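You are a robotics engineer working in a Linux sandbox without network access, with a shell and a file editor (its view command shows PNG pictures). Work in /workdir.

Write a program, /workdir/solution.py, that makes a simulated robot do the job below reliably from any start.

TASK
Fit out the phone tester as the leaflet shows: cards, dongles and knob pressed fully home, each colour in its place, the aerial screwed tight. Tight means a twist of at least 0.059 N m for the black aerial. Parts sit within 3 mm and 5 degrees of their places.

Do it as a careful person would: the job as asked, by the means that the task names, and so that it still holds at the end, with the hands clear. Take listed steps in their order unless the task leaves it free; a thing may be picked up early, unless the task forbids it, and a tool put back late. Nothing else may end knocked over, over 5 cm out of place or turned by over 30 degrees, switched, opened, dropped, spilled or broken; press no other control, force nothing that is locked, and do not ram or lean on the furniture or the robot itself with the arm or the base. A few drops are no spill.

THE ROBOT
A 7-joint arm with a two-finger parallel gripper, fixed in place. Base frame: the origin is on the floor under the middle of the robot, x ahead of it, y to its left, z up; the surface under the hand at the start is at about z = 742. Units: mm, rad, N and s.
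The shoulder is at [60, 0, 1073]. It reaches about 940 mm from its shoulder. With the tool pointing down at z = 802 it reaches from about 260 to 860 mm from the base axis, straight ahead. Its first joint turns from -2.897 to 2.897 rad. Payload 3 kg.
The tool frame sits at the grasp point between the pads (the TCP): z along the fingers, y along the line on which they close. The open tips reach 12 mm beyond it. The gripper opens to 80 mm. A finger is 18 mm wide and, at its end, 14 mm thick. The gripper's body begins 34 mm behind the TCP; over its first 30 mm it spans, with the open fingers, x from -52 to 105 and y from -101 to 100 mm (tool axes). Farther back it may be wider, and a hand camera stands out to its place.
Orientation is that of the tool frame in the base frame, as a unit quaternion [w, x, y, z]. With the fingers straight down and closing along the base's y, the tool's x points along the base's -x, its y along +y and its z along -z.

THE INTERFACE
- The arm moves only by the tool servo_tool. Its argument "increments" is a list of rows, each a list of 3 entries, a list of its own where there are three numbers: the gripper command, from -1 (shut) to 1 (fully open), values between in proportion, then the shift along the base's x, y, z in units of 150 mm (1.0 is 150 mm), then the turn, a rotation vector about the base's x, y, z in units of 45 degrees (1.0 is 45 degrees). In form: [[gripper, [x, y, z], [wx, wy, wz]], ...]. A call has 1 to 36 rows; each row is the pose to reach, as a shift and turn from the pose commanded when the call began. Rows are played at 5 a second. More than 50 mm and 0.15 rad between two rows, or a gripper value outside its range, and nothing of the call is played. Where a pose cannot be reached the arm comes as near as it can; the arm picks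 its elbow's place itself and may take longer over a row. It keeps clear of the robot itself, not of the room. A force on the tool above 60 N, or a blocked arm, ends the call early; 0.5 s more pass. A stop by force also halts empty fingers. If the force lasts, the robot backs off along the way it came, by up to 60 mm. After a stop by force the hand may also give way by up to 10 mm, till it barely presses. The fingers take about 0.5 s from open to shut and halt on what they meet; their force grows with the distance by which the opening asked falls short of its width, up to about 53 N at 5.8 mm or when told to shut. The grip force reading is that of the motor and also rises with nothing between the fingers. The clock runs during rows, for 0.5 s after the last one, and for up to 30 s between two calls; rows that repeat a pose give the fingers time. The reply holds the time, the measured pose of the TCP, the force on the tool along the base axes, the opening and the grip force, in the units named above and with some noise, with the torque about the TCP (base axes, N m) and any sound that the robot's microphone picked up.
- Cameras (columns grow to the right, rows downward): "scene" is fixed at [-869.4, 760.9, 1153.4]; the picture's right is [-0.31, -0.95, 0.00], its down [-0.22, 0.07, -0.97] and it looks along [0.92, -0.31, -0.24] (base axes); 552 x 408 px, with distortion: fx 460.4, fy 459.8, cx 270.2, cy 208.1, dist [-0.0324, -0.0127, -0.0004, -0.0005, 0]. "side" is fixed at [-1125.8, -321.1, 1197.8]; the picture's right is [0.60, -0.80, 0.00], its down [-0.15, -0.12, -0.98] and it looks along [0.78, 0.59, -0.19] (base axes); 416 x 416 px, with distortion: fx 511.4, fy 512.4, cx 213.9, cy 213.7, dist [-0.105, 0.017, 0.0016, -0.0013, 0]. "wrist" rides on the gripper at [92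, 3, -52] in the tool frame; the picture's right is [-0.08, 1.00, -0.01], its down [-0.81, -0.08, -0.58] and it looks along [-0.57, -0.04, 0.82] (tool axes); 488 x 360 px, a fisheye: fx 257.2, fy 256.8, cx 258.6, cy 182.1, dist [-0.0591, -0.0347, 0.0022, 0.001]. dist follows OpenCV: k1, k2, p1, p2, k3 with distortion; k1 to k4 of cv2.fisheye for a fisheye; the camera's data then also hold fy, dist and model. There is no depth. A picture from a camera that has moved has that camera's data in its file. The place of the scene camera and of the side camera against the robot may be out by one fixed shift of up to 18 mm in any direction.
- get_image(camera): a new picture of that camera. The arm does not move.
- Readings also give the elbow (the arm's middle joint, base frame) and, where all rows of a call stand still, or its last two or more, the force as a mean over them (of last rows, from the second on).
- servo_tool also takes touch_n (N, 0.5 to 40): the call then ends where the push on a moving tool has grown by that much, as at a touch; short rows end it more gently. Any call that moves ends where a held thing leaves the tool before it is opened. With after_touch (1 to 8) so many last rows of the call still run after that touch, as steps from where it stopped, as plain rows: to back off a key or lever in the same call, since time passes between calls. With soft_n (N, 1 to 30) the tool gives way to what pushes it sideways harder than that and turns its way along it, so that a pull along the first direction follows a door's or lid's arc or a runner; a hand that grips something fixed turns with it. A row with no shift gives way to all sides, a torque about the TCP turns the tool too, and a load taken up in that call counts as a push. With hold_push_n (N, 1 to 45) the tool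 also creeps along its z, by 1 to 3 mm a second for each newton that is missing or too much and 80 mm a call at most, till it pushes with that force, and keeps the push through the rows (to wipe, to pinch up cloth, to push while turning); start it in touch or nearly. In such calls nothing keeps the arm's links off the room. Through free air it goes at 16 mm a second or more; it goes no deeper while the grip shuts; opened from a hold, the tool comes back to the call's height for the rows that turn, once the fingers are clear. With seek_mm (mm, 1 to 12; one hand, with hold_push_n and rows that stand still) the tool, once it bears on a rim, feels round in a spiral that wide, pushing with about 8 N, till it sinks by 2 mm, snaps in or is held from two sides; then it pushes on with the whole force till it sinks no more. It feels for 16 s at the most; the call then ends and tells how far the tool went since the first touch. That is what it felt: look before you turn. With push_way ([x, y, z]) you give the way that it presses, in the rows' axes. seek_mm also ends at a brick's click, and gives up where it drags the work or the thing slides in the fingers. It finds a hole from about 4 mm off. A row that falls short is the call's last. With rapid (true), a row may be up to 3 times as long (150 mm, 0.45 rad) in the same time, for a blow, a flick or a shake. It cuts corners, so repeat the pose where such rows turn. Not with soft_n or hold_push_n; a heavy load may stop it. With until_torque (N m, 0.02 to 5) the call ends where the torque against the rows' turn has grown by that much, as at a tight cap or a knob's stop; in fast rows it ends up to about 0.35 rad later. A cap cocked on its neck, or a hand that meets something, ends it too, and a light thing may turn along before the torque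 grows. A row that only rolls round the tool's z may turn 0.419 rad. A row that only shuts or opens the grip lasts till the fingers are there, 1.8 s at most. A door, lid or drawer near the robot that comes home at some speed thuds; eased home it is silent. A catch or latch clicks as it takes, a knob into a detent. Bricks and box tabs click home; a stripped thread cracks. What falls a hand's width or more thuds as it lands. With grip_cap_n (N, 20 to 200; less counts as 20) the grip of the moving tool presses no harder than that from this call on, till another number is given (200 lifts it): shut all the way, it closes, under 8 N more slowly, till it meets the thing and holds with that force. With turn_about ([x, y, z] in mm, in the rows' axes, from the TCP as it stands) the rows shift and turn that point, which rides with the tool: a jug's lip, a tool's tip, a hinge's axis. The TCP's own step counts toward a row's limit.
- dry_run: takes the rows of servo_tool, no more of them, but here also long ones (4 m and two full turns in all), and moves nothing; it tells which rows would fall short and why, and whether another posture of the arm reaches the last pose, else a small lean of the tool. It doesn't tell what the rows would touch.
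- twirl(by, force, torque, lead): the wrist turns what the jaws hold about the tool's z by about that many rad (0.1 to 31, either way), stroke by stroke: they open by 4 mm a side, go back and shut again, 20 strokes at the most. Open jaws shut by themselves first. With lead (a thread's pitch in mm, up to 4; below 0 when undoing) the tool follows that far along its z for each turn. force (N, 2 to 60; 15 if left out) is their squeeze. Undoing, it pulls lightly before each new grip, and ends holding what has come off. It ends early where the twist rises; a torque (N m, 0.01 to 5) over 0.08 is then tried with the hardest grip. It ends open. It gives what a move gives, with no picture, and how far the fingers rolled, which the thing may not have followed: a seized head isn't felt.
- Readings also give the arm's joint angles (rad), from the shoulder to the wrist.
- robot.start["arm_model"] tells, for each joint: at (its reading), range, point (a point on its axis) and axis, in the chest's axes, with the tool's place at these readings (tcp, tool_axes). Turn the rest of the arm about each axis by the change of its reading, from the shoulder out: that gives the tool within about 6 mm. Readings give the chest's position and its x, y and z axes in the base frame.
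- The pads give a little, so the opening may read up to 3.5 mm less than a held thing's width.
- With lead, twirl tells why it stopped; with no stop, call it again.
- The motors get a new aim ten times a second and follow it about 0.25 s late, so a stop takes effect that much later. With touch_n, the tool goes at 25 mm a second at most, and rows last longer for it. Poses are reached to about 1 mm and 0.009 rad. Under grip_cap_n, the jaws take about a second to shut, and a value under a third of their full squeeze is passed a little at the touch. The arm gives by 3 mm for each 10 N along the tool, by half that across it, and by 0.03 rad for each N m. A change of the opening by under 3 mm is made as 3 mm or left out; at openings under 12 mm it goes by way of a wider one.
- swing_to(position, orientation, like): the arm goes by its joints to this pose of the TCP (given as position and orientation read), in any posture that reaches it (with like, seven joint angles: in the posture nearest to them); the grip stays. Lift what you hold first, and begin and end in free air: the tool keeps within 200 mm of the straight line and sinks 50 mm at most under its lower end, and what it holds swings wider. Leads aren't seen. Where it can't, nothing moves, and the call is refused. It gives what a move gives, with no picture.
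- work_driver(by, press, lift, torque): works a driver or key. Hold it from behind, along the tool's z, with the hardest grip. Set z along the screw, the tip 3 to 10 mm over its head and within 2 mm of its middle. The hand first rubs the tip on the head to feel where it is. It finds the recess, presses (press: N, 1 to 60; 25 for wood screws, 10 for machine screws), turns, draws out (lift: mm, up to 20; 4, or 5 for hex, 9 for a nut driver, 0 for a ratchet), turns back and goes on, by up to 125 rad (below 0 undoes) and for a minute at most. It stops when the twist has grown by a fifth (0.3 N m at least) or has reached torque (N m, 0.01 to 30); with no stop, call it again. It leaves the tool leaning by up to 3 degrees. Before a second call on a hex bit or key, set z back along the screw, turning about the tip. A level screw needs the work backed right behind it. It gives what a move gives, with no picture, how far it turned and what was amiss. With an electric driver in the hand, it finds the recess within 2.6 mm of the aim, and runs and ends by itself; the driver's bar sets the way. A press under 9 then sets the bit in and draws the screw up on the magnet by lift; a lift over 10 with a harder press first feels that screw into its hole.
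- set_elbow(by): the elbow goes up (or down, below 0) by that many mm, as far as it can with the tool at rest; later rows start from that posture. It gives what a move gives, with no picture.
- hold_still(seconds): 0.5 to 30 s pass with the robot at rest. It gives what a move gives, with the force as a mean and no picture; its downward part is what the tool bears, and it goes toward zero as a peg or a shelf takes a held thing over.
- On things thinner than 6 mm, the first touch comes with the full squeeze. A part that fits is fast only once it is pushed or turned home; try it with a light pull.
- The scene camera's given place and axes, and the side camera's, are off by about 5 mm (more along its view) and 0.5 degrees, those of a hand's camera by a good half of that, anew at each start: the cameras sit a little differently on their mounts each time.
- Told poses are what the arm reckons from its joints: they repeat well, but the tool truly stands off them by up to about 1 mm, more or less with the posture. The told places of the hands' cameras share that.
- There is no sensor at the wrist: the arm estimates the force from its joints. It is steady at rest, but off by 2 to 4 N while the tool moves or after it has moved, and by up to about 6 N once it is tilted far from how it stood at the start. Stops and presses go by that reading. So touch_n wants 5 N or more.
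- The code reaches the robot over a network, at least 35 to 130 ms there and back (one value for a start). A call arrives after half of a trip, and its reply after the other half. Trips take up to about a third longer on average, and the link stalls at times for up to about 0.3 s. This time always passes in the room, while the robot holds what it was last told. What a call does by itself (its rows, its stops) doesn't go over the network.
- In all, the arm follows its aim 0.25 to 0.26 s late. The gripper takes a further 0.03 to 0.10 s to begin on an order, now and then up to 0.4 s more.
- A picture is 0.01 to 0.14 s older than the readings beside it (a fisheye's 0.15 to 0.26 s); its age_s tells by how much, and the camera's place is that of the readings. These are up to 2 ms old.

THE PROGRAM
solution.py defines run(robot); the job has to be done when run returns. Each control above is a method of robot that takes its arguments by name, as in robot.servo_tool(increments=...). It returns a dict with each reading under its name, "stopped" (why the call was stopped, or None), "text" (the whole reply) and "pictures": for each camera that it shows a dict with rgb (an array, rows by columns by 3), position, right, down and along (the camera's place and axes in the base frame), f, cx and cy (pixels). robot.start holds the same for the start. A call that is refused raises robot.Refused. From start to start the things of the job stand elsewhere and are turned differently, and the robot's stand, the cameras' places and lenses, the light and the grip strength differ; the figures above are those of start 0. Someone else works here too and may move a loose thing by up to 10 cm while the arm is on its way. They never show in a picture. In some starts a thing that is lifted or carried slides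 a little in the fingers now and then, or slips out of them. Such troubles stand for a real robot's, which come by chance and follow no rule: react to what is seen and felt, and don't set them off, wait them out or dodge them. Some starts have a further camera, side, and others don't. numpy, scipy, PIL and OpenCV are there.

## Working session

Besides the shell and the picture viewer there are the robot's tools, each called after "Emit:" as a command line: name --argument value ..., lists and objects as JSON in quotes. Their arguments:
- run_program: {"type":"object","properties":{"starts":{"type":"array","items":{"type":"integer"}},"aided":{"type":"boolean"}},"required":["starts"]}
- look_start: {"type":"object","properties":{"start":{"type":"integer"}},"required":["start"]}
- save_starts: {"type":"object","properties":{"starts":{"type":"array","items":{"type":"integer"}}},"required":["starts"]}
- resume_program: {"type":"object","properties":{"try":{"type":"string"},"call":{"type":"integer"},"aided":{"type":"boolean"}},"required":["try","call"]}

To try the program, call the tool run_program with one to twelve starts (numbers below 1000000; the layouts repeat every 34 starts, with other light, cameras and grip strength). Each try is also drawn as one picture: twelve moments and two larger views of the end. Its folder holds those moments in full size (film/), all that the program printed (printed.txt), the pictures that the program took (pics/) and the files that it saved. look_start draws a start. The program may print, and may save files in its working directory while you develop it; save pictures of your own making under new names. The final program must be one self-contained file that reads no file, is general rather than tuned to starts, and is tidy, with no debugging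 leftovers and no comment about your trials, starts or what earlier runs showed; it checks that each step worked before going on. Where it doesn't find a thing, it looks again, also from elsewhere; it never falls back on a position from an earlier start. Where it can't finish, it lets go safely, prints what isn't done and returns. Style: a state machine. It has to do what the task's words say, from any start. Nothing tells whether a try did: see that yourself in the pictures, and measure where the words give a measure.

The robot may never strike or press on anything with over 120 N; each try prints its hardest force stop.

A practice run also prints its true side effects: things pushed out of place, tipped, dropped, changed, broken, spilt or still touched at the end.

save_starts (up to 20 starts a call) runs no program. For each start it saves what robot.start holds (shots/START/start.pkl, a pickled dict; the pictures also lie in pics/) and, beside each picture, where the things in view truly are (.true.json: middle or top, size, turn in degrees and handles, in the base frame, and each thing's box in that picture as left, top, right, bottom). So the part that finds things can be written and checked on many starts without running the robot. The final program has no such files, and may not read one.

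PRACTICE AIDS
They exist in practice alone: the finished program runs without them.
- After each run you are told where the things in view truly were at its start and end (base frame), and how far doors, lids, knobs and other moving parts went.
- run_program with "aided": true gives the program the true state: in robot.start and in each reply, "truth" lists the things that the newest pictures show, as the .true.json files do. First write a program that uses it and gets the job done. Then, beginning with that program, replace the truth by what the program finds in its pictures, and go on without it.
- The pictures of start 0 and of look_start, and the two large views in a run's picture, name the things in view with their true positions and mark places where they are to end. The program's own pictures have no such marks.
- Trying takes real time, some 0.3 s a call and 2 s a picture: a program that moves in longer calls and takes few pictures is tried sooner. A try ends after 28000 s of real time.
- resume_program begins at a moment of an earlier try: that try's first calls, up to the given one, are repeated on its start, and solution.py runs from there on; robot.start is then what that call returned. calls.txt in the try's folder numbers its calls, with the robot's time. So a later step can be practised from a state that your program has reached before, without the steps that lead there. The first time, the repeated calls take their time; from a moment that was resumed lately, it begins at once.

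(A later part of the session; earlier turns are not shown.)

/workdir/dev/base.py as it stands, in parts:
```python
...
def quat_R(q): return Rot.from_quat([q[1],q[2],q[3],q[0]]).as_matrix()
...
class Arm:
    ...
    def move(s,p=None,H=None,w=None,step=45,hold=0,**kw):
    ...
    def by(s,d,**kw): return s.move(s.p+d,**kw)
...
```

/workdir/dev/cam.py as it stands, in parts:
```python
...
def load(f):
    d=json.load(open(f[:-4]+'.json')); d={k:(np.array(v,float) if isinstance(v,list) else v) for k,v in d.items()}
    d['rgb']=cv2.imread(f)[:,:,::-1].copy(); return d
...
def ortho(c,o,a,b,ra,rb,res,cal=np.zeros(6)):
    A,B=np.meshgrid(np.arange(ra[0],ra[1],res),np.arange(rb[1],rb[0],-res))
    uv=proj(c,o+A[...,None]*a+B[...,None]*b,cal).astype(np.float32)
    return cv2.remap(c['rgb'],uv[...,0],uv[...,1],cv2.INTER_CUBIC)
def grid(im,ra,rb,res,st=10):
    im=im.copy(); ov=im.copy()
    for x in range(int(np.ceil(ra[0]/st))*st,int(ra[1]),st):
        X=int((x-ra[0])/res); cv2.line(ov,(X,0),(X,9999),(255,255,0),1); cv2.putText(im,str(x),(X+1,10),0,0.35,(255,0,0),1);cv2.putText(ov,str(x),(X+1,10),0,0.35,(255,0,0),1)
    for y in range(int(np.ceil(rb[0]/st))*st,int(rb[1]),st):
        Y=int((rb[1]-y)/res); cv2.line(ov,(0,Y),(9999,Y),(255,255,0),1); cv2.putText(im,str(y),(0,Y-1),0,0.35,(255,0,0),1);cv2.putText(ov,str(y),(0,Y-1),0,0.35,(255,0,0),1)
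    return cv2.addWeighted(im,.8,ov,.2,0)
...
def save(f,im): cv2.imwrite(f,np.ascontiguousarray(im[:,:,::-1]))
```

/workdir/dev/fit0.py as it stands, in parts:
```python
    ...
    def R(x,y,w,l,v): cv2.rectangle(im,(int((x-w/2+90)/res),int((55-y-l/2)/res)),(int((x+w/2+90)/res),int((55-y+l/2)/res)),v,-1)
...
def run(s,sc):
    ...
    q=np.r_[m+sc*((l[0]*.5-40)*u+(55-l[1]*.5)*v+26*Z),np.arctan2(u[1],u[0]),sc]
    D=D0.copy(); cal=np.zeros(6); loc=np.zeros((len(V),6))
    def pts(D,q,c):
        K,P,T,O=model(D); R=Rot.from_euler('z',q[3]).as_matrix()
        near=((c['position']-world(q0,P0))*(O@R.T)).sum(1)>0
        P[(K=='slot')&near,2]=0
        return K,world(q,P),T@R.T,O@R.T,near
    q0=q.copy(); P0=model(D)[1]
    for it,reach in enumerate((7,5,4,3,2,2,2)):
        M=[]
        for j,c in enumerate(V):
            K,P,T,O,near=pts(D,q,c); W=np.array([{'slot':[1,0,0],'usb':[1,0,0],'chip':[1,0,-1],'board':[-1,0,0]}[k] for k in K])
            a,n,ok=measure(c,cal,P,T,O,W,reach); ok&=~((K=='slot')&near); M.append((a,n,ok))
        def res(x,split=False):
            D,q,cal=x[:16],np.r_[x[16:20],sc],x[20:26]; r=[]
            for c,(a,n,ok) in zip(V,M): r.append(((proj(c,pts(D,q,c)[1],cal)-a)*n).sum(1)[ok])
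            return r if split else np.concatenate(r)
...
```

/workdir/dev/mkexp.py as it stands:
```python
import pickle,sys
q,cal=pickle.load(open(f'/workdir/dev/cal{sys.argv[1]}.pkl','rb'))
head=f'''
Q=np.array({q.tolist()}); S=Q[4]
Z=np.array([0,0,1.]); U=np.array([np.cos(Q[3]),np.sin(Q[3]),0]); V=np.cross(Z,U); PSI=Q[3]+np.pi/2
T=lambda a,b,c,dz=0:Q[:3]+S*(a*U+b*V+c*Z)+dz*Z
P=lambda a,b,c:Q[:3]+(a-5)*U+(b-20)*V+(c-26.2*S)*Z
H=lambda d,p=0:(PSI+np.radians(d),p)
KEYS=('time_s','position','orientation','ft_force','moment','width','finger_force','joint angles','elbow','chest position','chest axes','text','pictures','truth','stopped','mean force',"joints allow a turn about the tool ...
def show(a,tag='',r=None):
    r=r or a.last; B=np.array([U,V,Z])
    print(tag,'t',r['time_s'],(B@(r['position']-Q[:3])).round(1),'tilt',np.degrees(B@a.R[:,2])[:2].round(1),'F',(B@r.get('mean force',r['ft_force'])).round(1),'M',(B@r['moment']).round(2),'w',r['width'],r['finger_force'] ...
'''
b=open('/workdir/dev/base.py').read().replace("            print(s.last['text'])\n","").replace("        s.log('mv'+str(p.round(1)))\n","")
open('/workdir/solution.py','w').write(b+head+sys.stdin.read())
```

```bash
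cd /workdir; python3 dev/mkexp.py 20 <<'E'
def tr(a,n): print([(t['centre'],t['yaw'],t['tilt'],t['foot_top_z']) for t in a.r.get_image(camera='wrist')['truth'] if n in t['name']])
def turn(a,ang,**kw):
    n=int(np.ceil(abs(ang)/.15)); rows=[[a.g,[0,0,0],[0,0,-ang*i/n/(np.pi/4)]] for i in range(1,n+1)]
    a.last=a.r.servo_tool(increments=rows+rows[-1:]*2,**kw)
def run(robot):
    a=Arm(robot)
    for i in range(3): turn(a,-.8,hold_push_n=6); show(a,'back')
    tr(a,'aerial')
    for i in range(7): turn(a,.68,hold_push_n=6); show(a,'in')
    tr(a,'aerial')
    for i in range(3): a.by(2*Z,hold=2); show(a,'pull')
    tr(a,'aerial')
E
```

```text
(no output)
```

Emit:
resume_program --try "runs/008_start20" --call 101 --aided true

```text
start 20: the program ran to its end; ended at 120 s after 16 calls; force stops 0; side effects: pt aerial is still touched; picture: runs/010_start20/film.png
truly, at the start (base frame, mm): green test card middle [83.0, 593.0, 767.0], turned 91.0 degrees; red test card middle [84.0, 548.0, 767.0], turned -89.0 degrees; black test card middle [84.0, 501.0, 767.0], turned -89.0 degrees; blue test card middle [82.0, 640.0, 767.0], turned -89.0 degrees; yellow dongle middle [453.0, 601.0, 770.0], turned 91.0 degrees; orange dongle middle [452.0, 647.0, 770.0], turned 91.0 degrees; white dongle middle [454.0, 508.0, 770.0], turned 91.0 degrees; purple dongle middle [453.0, 554.0, 770.0], turned 91.0 degrees; black aerial middle [310.0, 455.0, 782.0], turned 1.0 degrees; silver knob middle [338.0, 400.0, 746.0], turned -155.0 degrees
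truly, at the end (base frame, mm): green test card middle [196.0, 623.0, 790.0], turned 1.0 degrees; red test card middle [84.0, 548.0, 767.0], turned -89.0 degrees; black test card middle [84.0, 501.0, 767.0], turned -89.0 degrees; blue test card middle [82.0, 640.0, 767.0], turned -89.0 degrees; yellow dongle middle [453.0, 601.0, 770.0], turned 91.0 degrees; orange dongle middle [452.0, 647.0, 770.0], turned 91.0 degrees; white dongle middle [454.0, 508.0, 770.0], turned 91.0 degrees; purple dongle middle [453.0, 554.0, 770.0], turned 91.0 degrees; black aerial middle [346.0, 632.0, 812.0], turned -140.0 degrees; silver knob middle [348.0, 565.0, 777.0], turned -156.0 degrees; tester leaflet middle [316.0, 803.0, 879.0], turned -8.0 degrees; duster middle [623.0, 581.0, 759.0], its own corners [[656.0, 593.0, 739.0], [594.0, 664.0, 740.0], [647.0, 652.0, 759.0], [652.0, 480.0, 739.0]], 19% lying open
back t 98.5 [75.  35.1 77.7] tilt [ 0.2 -0.1] F [-0.8  1.1  6. ] M [-0.02 -0.02  0.22] w 8.4 33.0  
back t 100.7 [75.2 35.1 77.7] tilt [0.2 0.2] F [-0.  -0.9  5.6] M [ 0.12 -0.1   0.17] w 8.4 33.1  
back t 102.8 [73.9 36.1 73.8] tilt [0.1 0.3] F [-0.5  3.7  4.8] M [ 0.15  0.04 -0.02] w 8.1 32.9  
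[([346.0, 632.0, 812.0], 134.0, 0, [773.0, 852.0])]
in t 104.8 [73.8 36.3 73.7] tilt [0.2 0.4] F [-2.2  2.   4.7] M [0.01 0.01 0.19] w 8.1 33.1  
in t 106.8 [73.8 36.5 73.7] tilt [0.4 0.2] F [-1.3  6.7  6.4] M [-0.21 -0.15  0.15] w 8.1 32.8  
in t 108.7 [73.9 36.6 73.6] tilt [0.3 0.1] F [-0.6  4.8  6.5] M [-0.19  0.09  0.09] w 8.1 33.5  
in t 110.7 [74.4 36.6 73.6] tilt [0.1 0.1] F [-1.2  5.7  5.4] M [-0.22 -0.12  0.18] w 8.1 32.5  
in t 112.6 [74.6 36.4 73.5] tilt [0.1 0.1] F [1.1 4.5 6.2] M [0.1  0.08 0.1 ] w 8.1 32.8  
in t 114.6 [74.7 36.3 73.5] tilt [0. 0.] F [-0.2  3.7  7.5] M [ 0.05 -0.01  0.12] w 8.1 32.8  
in t 116.5 [74.6 36.1 73.4] tilt [0.1 0.2] F [-0.9  1.5  7.3] M [-0.09 -0.09  0.2 ] w 8.1 33.2  
[([346.0, 632.0, 812.0], -139.0, 0, [773.0, 851.0])]
pull t 117.7 [74.5 36.1 73.4] tilt [0.1 0.2] F [-0.   3.2  3.6] M [-0.07 -0.11  0.2 ] w 8.1 32.9  
pull t 118.9 [74.5 36.1 73.4] tilt [0.  0.1] F [0.8 4.9 0. ] M [-0.01 -0.12  0.19] w 8.1 33.1  
pull t 120.1 [74.5 36.1 73.4] tilt [0.  0.1] F [ 1.6  6.7 -3.7] M [-0.12 -0.08  0.19] w 8.1 32.8  
[([346.0, 632.0, 812.0], -140.0, 0, [773.0, 851.0])]
```

```bash
cd /workdir; tail -8 runs/010_start20/calls.txt; python3 dev/mkexp.py 20 <<'E'
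def tr(a,n): print([t for t in a.r.get_image(camera='wrist')['truth'] if n in t['name']])
def run(robot):
    a=Arm(robot)
    for i in range(2):
        a.last=robot.twirl(by=30,force=30,torque=0.075,lead=0.6); show(a,'tw'); print(a.last['joint angles']); tr(a,'aerial')
    print(a.last['text'])
    for t in (.09,.12,.2,.4):
        a.last=robot.twirl(by=3,force=30,torque=t,lead=0.6); show(a,'tw'); tr(a,'aerial')
E
```

```text
110 112.6 s servo_tool
111 114.6 s servo_tool
112 116.5 s servo_tool
113 116.6 s get_image
114 117.7 s servo_tool
115 118.9 s servo_tool
116 120.1 s servo_tool
117 120.1 s get_image
```

Emit:
resume_program --try "runs/010_start20" --call 115 --aided true

```text
start 20: the program ran to its end; ended at 266 s after 12 calls; force stops 0; side effects: the hand isn't clear of pt aerial; picture: runs/011_start20/film.png
truly, at the start (base frame, mm): green test card middle [83.0, 593.0, 767.0], turned 91.0 degrees; red test card middle [84.0, 548.0, 767.0], turned -89.0 degrees; black test card middle [84.0, 501.0, 767.0], turned -89.0 degrees; blue test card middle [82.0, 640.0, 767.0], turned -89.0 degrees; yellow dongle middle [453.0, 601.0, 770.0], turned 91.0 degrees; orange dongle middle [452.0, 647.0, 770.0], turned 91.0 degrees; white dongle middle [454.0, 508.0, 770.0], turned 91.0 degrees; purple dongle middle [453.0, 554.0, 770.0], turned 91.0 degrees; black aerial middle [310.0, 455.0, 782.0], turned 1.0 degrees; silver knob middle [338.0, 400.0, 746.0], turned -155.0 degrees
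truly, at the end (base frame, mm): green test card middle [196.0, 623.0, 790.0], turned 1.0 degrees; red test card middle [84.0, 548.0, 767.0], turned -89.0 degrees; black test card middle [84.0, 501.0, 767.0], turned -89.0 degrees; blue test card middle [82.0, 640.0, 767.0], turned -89.0 degrees; yellow dongle middle [453.0, 601.0, 770.0], turned 91.0 degrees; white dongle middle [454.0, 508.0, 770.0], turned 91.0 degrees; purple dongle middle [453.0, 554.0, 770.0], turned 91.0 degrees; black aerial middle [346.0, 632.0, 810.0], turned 146.0 degrees; silver knob middle [348.0, 565.0, 777.0], turned -156.0 degrees; tester leaflet middle [316.0, 803.0, 879.0], turned -8.0 degrees; duster middle [623.0, 581.0, 759.0], its own corners [[656.0, 593.0, 739.0], [594.0, 664.0, 740.0], [647.0, 652.0, 759.0], [652.0, 480.0, 739.0]], 19% lying open
tw t 180.1 [74.2 36.7 72.1] tilt [ 0.4 -0.5] F [ 0.6 -0.  -0.7] M [-0.05  0.11  0.19] w 15.2 0.1  {'fingers rolled': 15.882, 'strokes': 6}
[1.203, 0.738, -0.065, 1.602, 0.047, 0.806, 2.072]
[{'name': 'black aerial', 'centre': [346.0, 632.0, 810.0], 'size': [14.0, 14.0, 78.0], 'yaw': 26.0, 'tilt': 0, 'foot_top_z': [771.0, 849.0]}]
tw t 212.1 [74.3 36.2 71.4] tilt [ 0.4 -1.1] F [ 0.1 -0.5 -0.6] M [-0.01 -0.07  0.07] w 15.2 0.1 the twist at the wrist rose to the torque asked for {'fingers rolled': 3.648, 'strokes': 4}
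[0.761, 0.812, 0.469, 1.576, -0.463, 0.88, -0.641]
[{'name': 'black aerial', 'centre': [346.0, 632.0, 810.0], 'size': [14.0, 14.0, 78.0], 'yaw': 147.0, 'tilt': 0, 'foot_top_z': [770.0, 849.0]}]
time_s: 212.1
position: [346.7, 631.6, 835.6]
orientation: [0.006, 0.854, -0.519, 0.008]
ft_force: [-0.1, -0.4, -0.4]
mean force: [0.12, -0.51, -0.65]
moment: [-0.01, -0.07, 0.07]
width: 15.2
finger_force: 0.1
joint angles: [0.761, 0.812, 0.469, 1.576, -0.463, 0.88, -0.641]
elbow: [237.0, 220.1, 1237.1]
chest position: [0.0, -0.0, 1073.0]
chest axes: [[1.0, 0.0, 0.0], [0.0, 1.0, 0.0], [0.0, 0.0, 1.0]]
fingers rolled: 3.648
strokes: 4
stopped: the twist at the wrist rose to the torque asked for
tw t 222.9 [74.5 35.8 71.5] tilt [ 0.5 -1.1] F [ 0.5  0.8 -2.3] M [-0.01  0.02  0.06] w 15.2 0.2 the twist at the wrist rose to the torque asked for {'fingers rolled': 0.052, 'strokes': 2}
[{'name': 'black aerial', 'centre': [346.0, 632.0, 810.0], 'size': [14.0, 14.0, 78.0], 'yaw': 148.0, 'tilt': 0, 'foot_top_z': [770.0, 849.0]}]
tw t 233.6 [74.5 34.7 71.5] tilt [ 0.2 -1.2] F [ 0.4  0.4 -0.5] M [-0.07 -0.12  0.14] w 15.2 0.2 the twist at the wrist rose to the torque asked for {'fingers rolled': 0.035, 'strokes': 2}
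[{'name': 'black aerial', 'centre': [346.0, 632.0, 810.0], 'size': [14.0, 14.0, 78.0], 'yaw': 149.0, 'tilt': 0, 'foot_top_z': [770.0, 849.0]}]
tw t 249.9 [72.1 32.8 71.4] tilt [ 0.3 -1.3] F [ 0.2  0.3 -0.8] M [ 0.02 -0.04  0.11] w 15.2 0.1  {'fingers rolled': 3.002, 'strokes': 3}
[{'name': 'black aerial', 'centre': [346.0, 632.0, 810.0], 'size': [14.0, 14.0, 78.0], 'yaw': 146.0, 'tilt': 0, 'foot_top_z': [770.0, 849.0]}]
tw t 266.2 [72.3 35.4 71.8] tilt [ 0.2 -0.6] F [ 1.6  1.  -0.4] M [-0.08  0.18  0.11] w 15.2 0.0  {'fingers rolled': 3.002, 'strokes': 3}
[{'name': 'black aerial', 'centre': [346.0, 632.0, 810.0], 'size': [14.0, 14.0, 78.0], 'yaw': 146.0, 'tilt': 0, 'foot_top_z': [770.0, 849.0]}]
```

```bash
cd /workdir/dev
sed -i 's/^D0=.*/D0=np.array([-76,36,30,9.2,37.7,9.4,-34,11.2,18.7,10.2,192,122,-61.2,3.8,12.6,12.5])/; s/enumerate((7,5,4,3,2,2,2))/enumerate((6,4,3,2,2))/' fit0.py; python3 fit0.py | grep pos
cat > t4.py <<'E'
from cam import *; from base import *
ims=[]
for s in(20,22,3,8):
    V=pickle.load(open(f'/workdir/runs/006_start{s}/views.pkl','rb'))['views']; q,cal=pickle.load(open(f'cal{s}.pkl','rb'))
    o=np.array([quat_R(c['q']).T@(c['position']-c['tcp']) for c in V]); print(s,o.mean(0).round(2),o.std(0).round(2))
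    c=V[11]; R=quat_R(c['q']); p=c['position']-R@o.mean(0)
    ra,rb=(-85,85),(-20,45)
    ims.append(grid(ortho(c,p+R[:,0]*8.8,-R[:,1],-R[:,2],ra,rb,.18,cal),ra,rb,.18))
a=np.vstack([np.hstack(ims[:2]),np.hstack(ims[2:])]); save('/workdir/v/a.png',a)
s=20;V=pickle.load(open(f'/workdir/runs/006_start{s}/views.pkl','rb'))['views']; q,cal=pickle.load(open(f'cal{s}.pkl','rb'))
from scipy.optimize import minimize
Z=np.array([0,0,1.])
def pl(x):
    u=np.array([np.cos(np.radians(x[1])),np.sin(np.radians(x[1])),0]); v=np.cross(Z,u); l=np.radians(x[2])
    return np.array([316,803,738.])+x[0]*v,u,v*np.sin(l)+Z*np.cos(l)
def cost(x):
    I=[cv2.GaussianBlur(ortho(V[i],*pl(x),(-150,210),(10,150),1,cal)[...,0].astype(float),(0,0),2).ravel() for i in(0,2,3)]
    return -np.corrcoef(I).sum()
x=minimize(cost,[-100,-8,28],method='Nelder-Mead').x; print(x,cost(x))
ra,rb=(-240,240),(-20,340)
save('/workdir/v/b.png',grid(ortho(V[2],*pl(x),ra,rb,.4,cal),ra,rb,.4,20))
E
python3 t4.py
```

```text
  pos [ 5.32 20.08 26.23] -0.11 cal [-2.64 -2.56 -0.34] [-0.08  0.32 -0.41] [0.15, 0.21, 0.2, 0.18, 0.65, 0.14, 0.13, 0.15, 0.18]
  pos [ 5.19 19.72 28.97] 0.05 cal [-2.25 -0.26 -0.32] [0.17 0.1  0.07] [0.21, 0.2, 0.2, 0.27, 0.25, 0.2, 0.11, 0.19, 0.4]
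  pos [ 4.84 18.17 24.34] 0.13 cal [-2.59  1.72 -4.08] [-0.17  0.2   0.12] [0.17, 0.21, 0.2, 0.17, 0.17, 0.15, 0.11, 0.14, 0.29]
  pos [ 4.88 19.7  26.53] 0.13 cal [-1.73  1.84  2.36] [-0.26  0.22 -0.2 ] [0.16, 0.19, 0.2, 0.33, 0.12, 0.15, 0.11, 0.17, 0.29]
20 [ 86.02   0.59 -52.98] [0.15 0.19 0.18]
22 [ 87.59  -3.11 -50.64] [0.14 0.21 0.16]
3 [ 85.3    4.7  -49.89] [0.14 0.17 0.14]
8 [ 90.1    0.1  -50.77] [0.12 0.17 0.17]
[-104.64700933   -8.05988647   29.59768014] -8.96191283939207
```

View /workdir/v/a.png

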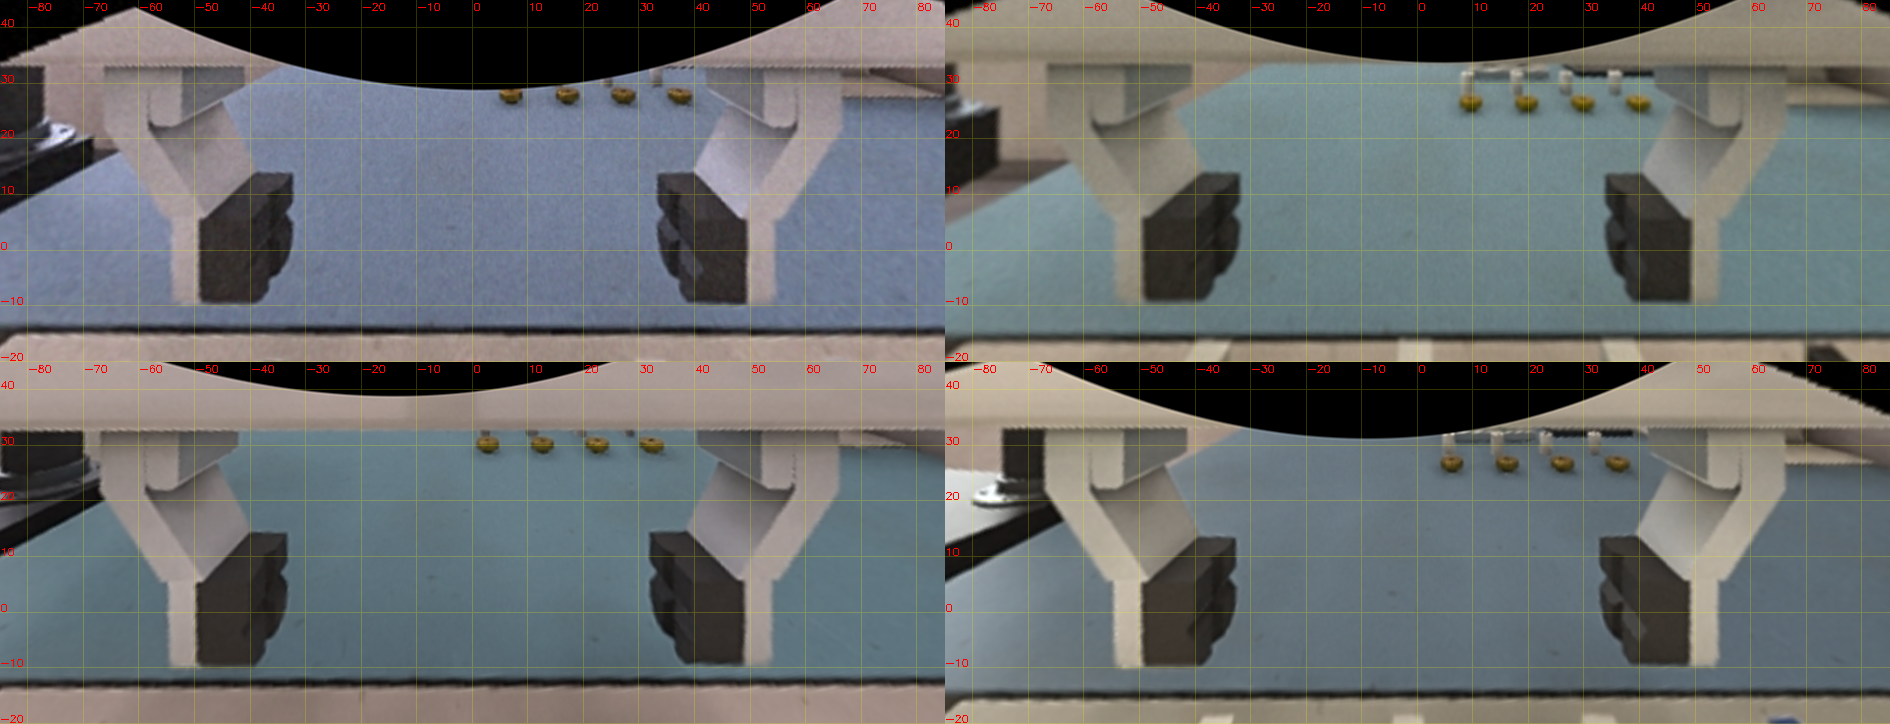

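View /workdir/v/b.png

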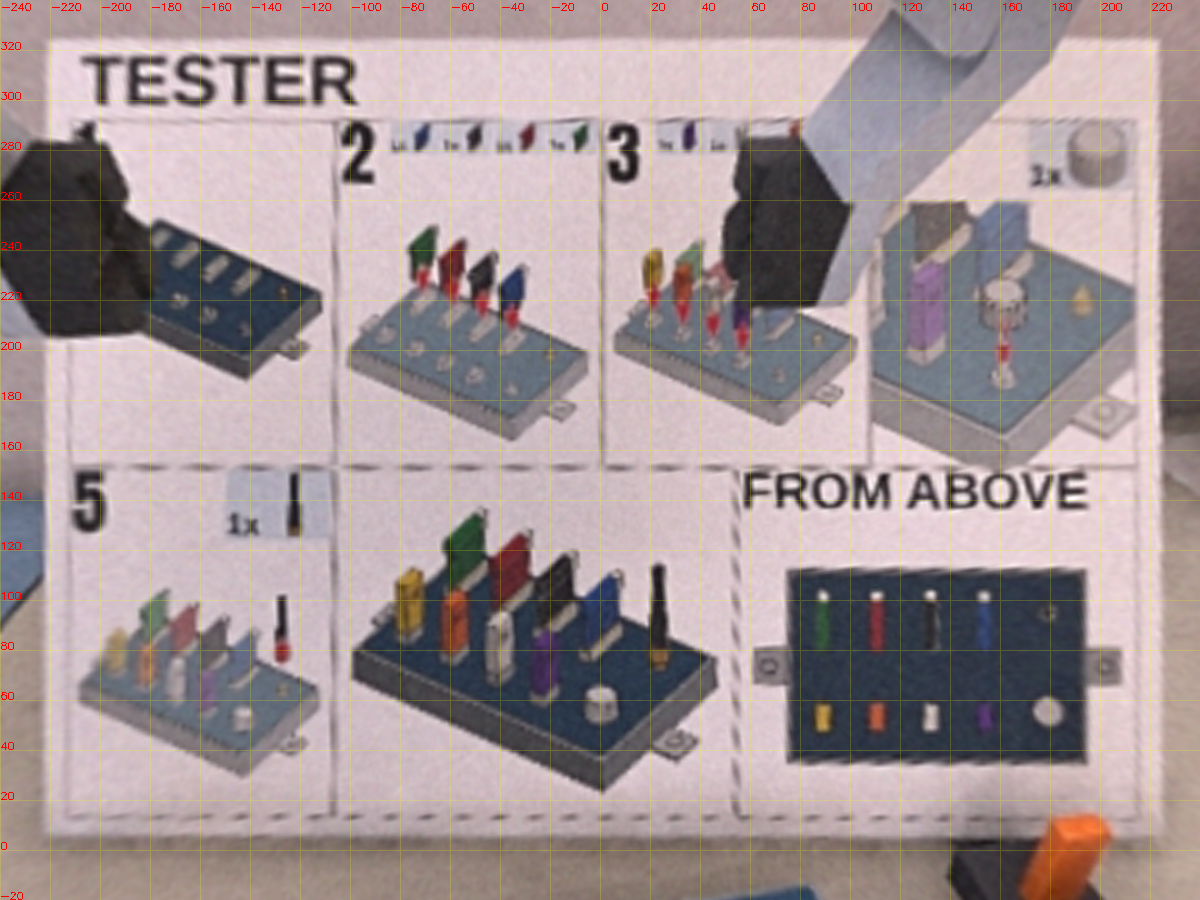

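```bash
cd /workdir
python3 dev/mkexp.py 20 <<'E'
def run(robot):
    a=Arm(robot)
    p=P(-480,-90,160)
    a.move(p,H(20),w=0)
    def probe(tag):
        a.move(p-190*Z,step=20,touch_n=6); r=robot.hold_still(seconds=.5); a.last=r
        print(tag,round(a.p[2]-738,1),r['ft_force'],'down in tool',(a.R.T@-Z).round(3)); a.move(p)
    probe(0)
    for d in (-30,-45,-55,-65,-75,20,30,45):
        a.move(p,H(110,np.radians(d))); probe(d)
    a.move(p,H(20))
    for d in (30,20,20):
        rv=a.R[:,0]*d/45; a.last=robot.servo_tool(increments=[[-1,[0,0,0],list(rv*i/5)] for i in range(1,6)]); probe('roll')
E
```

```text
(no output)
```

Emit:
run_program --starts '[20]'

```text
start 20: the program ran to its end; ended at 125 s after 49 calls; force stops 1, the hardest at 60 N; side effects: none; picture: runs/012_start20/film.png
truly, at the start (base frame, mm): green test card middle [83.0, 593.0, 767.0], turned 91.0 degrees; red test card middle [84.0, 548.0, 767.0], turned -89.0 degrees; black test card middle [84.0, 501.0, 767.0], turned -89.0 degrees; blue test card middle [82.0, 640.0, 767.0], turned -89.0 degrees; yellow dongle middle [453.0, 601.0, 770.0], turned 91.0 degrees; orange dongle middle [452.0, 647.0, 770.0], turned 91.0 degrees; white dongle middle [454.0, 508.0, 770.0], turned 91.0 degrees; purple dongle middle [453.0, 554.0, 770.0], turned 91.0 degrees; black aerial middle [310.0, 455.0, 782.0], turned 1.0 degrees; silver knob middle [338.0, 400.0, 746.0], turned -155.0 degrees
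truly, at the end (base frame, mm): green test card middle [83.0, 593.0, 767.0], turned 91.0 degrees; red test card middle [84.0, 548.0, 767.0], turned -89.0 degrees; black test card middle [84.0, 501.0, 767.0], turned -89.0 degrees; blue test card middle [82.0, 640.0, 767.0], turned -89.0 degrees; yellow dongle middle [453.0, 601.0, 770.0], turned 91.0 degrees; orange dongle middle [452.0, 647.0, 770.0], turned 91.0 degrees; white dongle middle [454.0, 508.0, 770.0], turned 91.0 degrees; purple dongle middle [453.0, 554.0, 770.0], turned 91.0 degrees; black aerial middle [310.0, 455.0, 782.0], turned 1.0 degrees; silver knob middle [338.0, 400.0, 746.0], turned -155.0 degrees; press base middle [-528.0, 630.0, 766.0], turned 1.0 degrees
0 12.5 [0.1, 1.0, -1.5] down in tool [-0.002  0.001  1.   ]
-30 15.4 [1.2, -0.1, -0.3] down in tool [-0.497 -0.004  0.868]
-45 15.4 [0.1, -0.1, 0.3] down in tool [-0.706 -0.001  0.708]
-55 17.2 [-0.2, 1.1, 1.1] down in tool [-0.817  0.002  0.577]
-65 28.9 [-1.0, -0.7, 0.6] down in tool [-0.908  0.004  0.418]
-75 39.1 [-1.4, -0.5, 1.4] down in tool [-0.966 -0.001  0.26 ]
20 14.8 [0.1, -1.1, -1.0] down in tool [ 0.333 -0.     0.943]
30 15.3 [-0.4, -1.5, 0.4] down in tool [0.499 0.001 0.867]
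45 33.1 [1.2, -1.7, -2.1] down in tool [ 0.709 -0.003  0.706]
roll 18.1 [-0.2, -0.4, 0.7] down in tool [0.001 0.503 0.864]
roll 50.0 [-2.2, 1.1, 0.4] down in tool [0.006 0.763 0.646]
roll 79.9 [-0.8, -1.3, 2.9] down in tool [0.003 0.94  0.341]
```

```bash
cd /workdir
grep -v -E "^[0-9]+ [0-9.]+ s (servo_tool|hold_still)$" runs/012_start20/calls.txt; python3 dev/mkexp.py 20 <<'E'
def tr(a,n): print([(t['centre'],t['yaw'],t['tilt'],t['foot_top_z']) for t in a.r.get_image(camera='wrist')['truth'] if n in t['name']])
def turn(a,ang,st=.15,**kw):
    n=int(np.ceil(abs(ang)/st)); rows=[[a.g,[0,0,0],[0,0,-ang*i/n/(np.pi/4)]] for i in range(1,n+1)]
    a.last=a.r.servo_tool(increments=rows,**kw)
def run(robot):
    a=Arm(robot)
    a.move(w=18,hold=8); tr(a,'aerial')
    n=0
    for i in range(16):
        a.move(T(74,36,73),H(65),w=18); a.move(T(74,36,73),H(65)); a.move(w=0,hold=1)
        turn(a,2.2,.1,until_torque=.09); print(i,round(np.degrees(a.psi-PSI)),a.last['stopped'],a.last.get('heard'))
        if a.last['stopped']:
            tr(a,'aerial'); n+=1
        a.move(w=18,hold=1)
        if n==3: break
    a.move(T(74,36,73),H(65),w=18)
    for t in (.06,.08,.1,.12,.14):
        a.last=robot.twirl(by=1,force=40,torque=t,lead=0.6); show(a,'tw'); tr(a,'aerial')
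E
```

```text
(no output)
```

Emit:
resume_program --try "runs/010_start20" --call 105 --aided true

```text
start 20: the program ran to its end; ended at 166 s after 31 calls; force stops 0; side effects: the hand isn't clear of pt aerial; picture: runs/013_start20/film.png
truly, at the start (base frame, mm): green test card middle [83.0, 593.0, 767.0], turned 91.0 degrees; red test card middle [84.0, 548.0, 767.0], turned -89.0 degrees; black test card middle [84.0, 501.0, 767.0], turned -89.0 degrees; blue test card middle [82.0, 640.0, 767.0], turned -89.0 degrees; yellow dongle middle [453.0, 601.0, 770.0], turned 91.0 degrees; orange dongle middle [452.0, 647.0, 770.0], turned 91.0 degrees; white dongle middle [454.0, 508.0, 770.0], turned 91.0 degrees; purple dongle middle [453.0, 554.0, 770.0], turned 91.0 degrees; black aerial middle [310.0, 455.0, 782.0], turned 1.0 degrees; silver knob middle [338.0, 400.0, 746.0], turned -155.0 degrees
truly, at the end (base frame, mm): green test card middle [196.0, 623.0, 790.0], turned 1.0 degrees; red test card middle [84.0, 548.0, 767.0], turned -89.0 degrees; black test card middle [84.0, 501.0, 767.0], turned -89.0 degrees; blue test card middle [82.0, 640.0, 767.0], turned -89.0 degrees; yellow dongle middle [453.0, 601.0, 770.0], turned 91.0 degrees; white dongle middle [454.0, 508.0, 770.0], turned 91.0 degrees; purple dongle middle [453.0, 554.0, 770.0], turned 91.0 degrees; black aerial middle [346.0, 632.0, 812.0], turned -169.0 degrees; silver knob middle [348.0, 565.0, 777.0], turned -156.0 degrees; tester leaflet middle [316.0, 803.0, 879.0], turned -8.0 degrees; duster middle [623.0, 581.0, 759.0], its own corners [[656.0, 593.0, 739.0], [594.0, 664.0, 740.0], [647.0, 652.0, 759.0], [652.0, 480.0, 739.0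]], 19% lying open
[([346.0, 632.0, 812.0], 134.0, 0, [773.0, 852.0])]
0 56 stopped in row 3: the torque grew by the amount asked; the commanded pose is now the measured one None
[([346.0, 632.0, 812.0], 124.0, 0, [773.0, 852.0])]
1 61 stopped in row 2: the torque grew by the amount asked; the commanded pose is now the measured one None
[([346.0, 632.0, 812.0], 121.0, 0, [773.0, 852.0])]
2 62 stopped in row 2: the torque grew by the amount asked; the commanded pose is now the measured one None
[([346.0, 632.0, 812.0], 118.0, 0, [773.0, 852.0])]
tw t 129.1 [74.5 36.  73.5] tilt [-0.1 -0.1] F [ 0.7  0.3 -0.5] M [-0.02  0.07  0.24] w 15.4 0.1  {'fingers rolled': 0.995, 'strokes': 1}
[([346.0, 632.0, 812.0], 60.0, 0, [773.0, 851.0])]
tw t 135.9 [74.  36.  73.4] tilt [-0.   0.1] F [-0.7  1.1 -0.9] M [-0.05 -0.19  0.08] w 15.2 0.1  {'fingers rolled': 0.995, 'strokes': 1}
[([346.0, 632.0, 812.0], 3.0, 0, [773.0, 851.0])]
tw t 141.7 [73.9 36.3 73.3] tilt [0.  0.1] F [ 1.  -2.5 -0.1] M [0.26 0.01 0.18] w 15.2 0.1  {'fingers rolled': 0.995, 'strokes': 1}
[([346.0, 632.0, 812.0], -55.0, 0, [773.0, 851.0])]
tw t 154.0 [74.1 36.3 73.6] tilt [0.1 0.1] F [-0.8 -0.5 -1.1] M [-0.04 -0.23  0.12] w 15.2 0.0  {'fingers rolled': 0.995, 'strokes': 2}
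[([346.0, 632.0, 812.0], -112.0, 0, [773.0, 851.0])]
tw t 166.4 [74.3 36.2 73.8] tilt [0.1 0.1] F [ 0.3  0.2 -0. ] M [0.11 0.03 0.16] w 15.2 0.1  {'fingers rolled': 0.995, 'strokes': 2}
[([346.0, 632.0, 812.0], -169.0, 0, [773.0, 851.0])]
```

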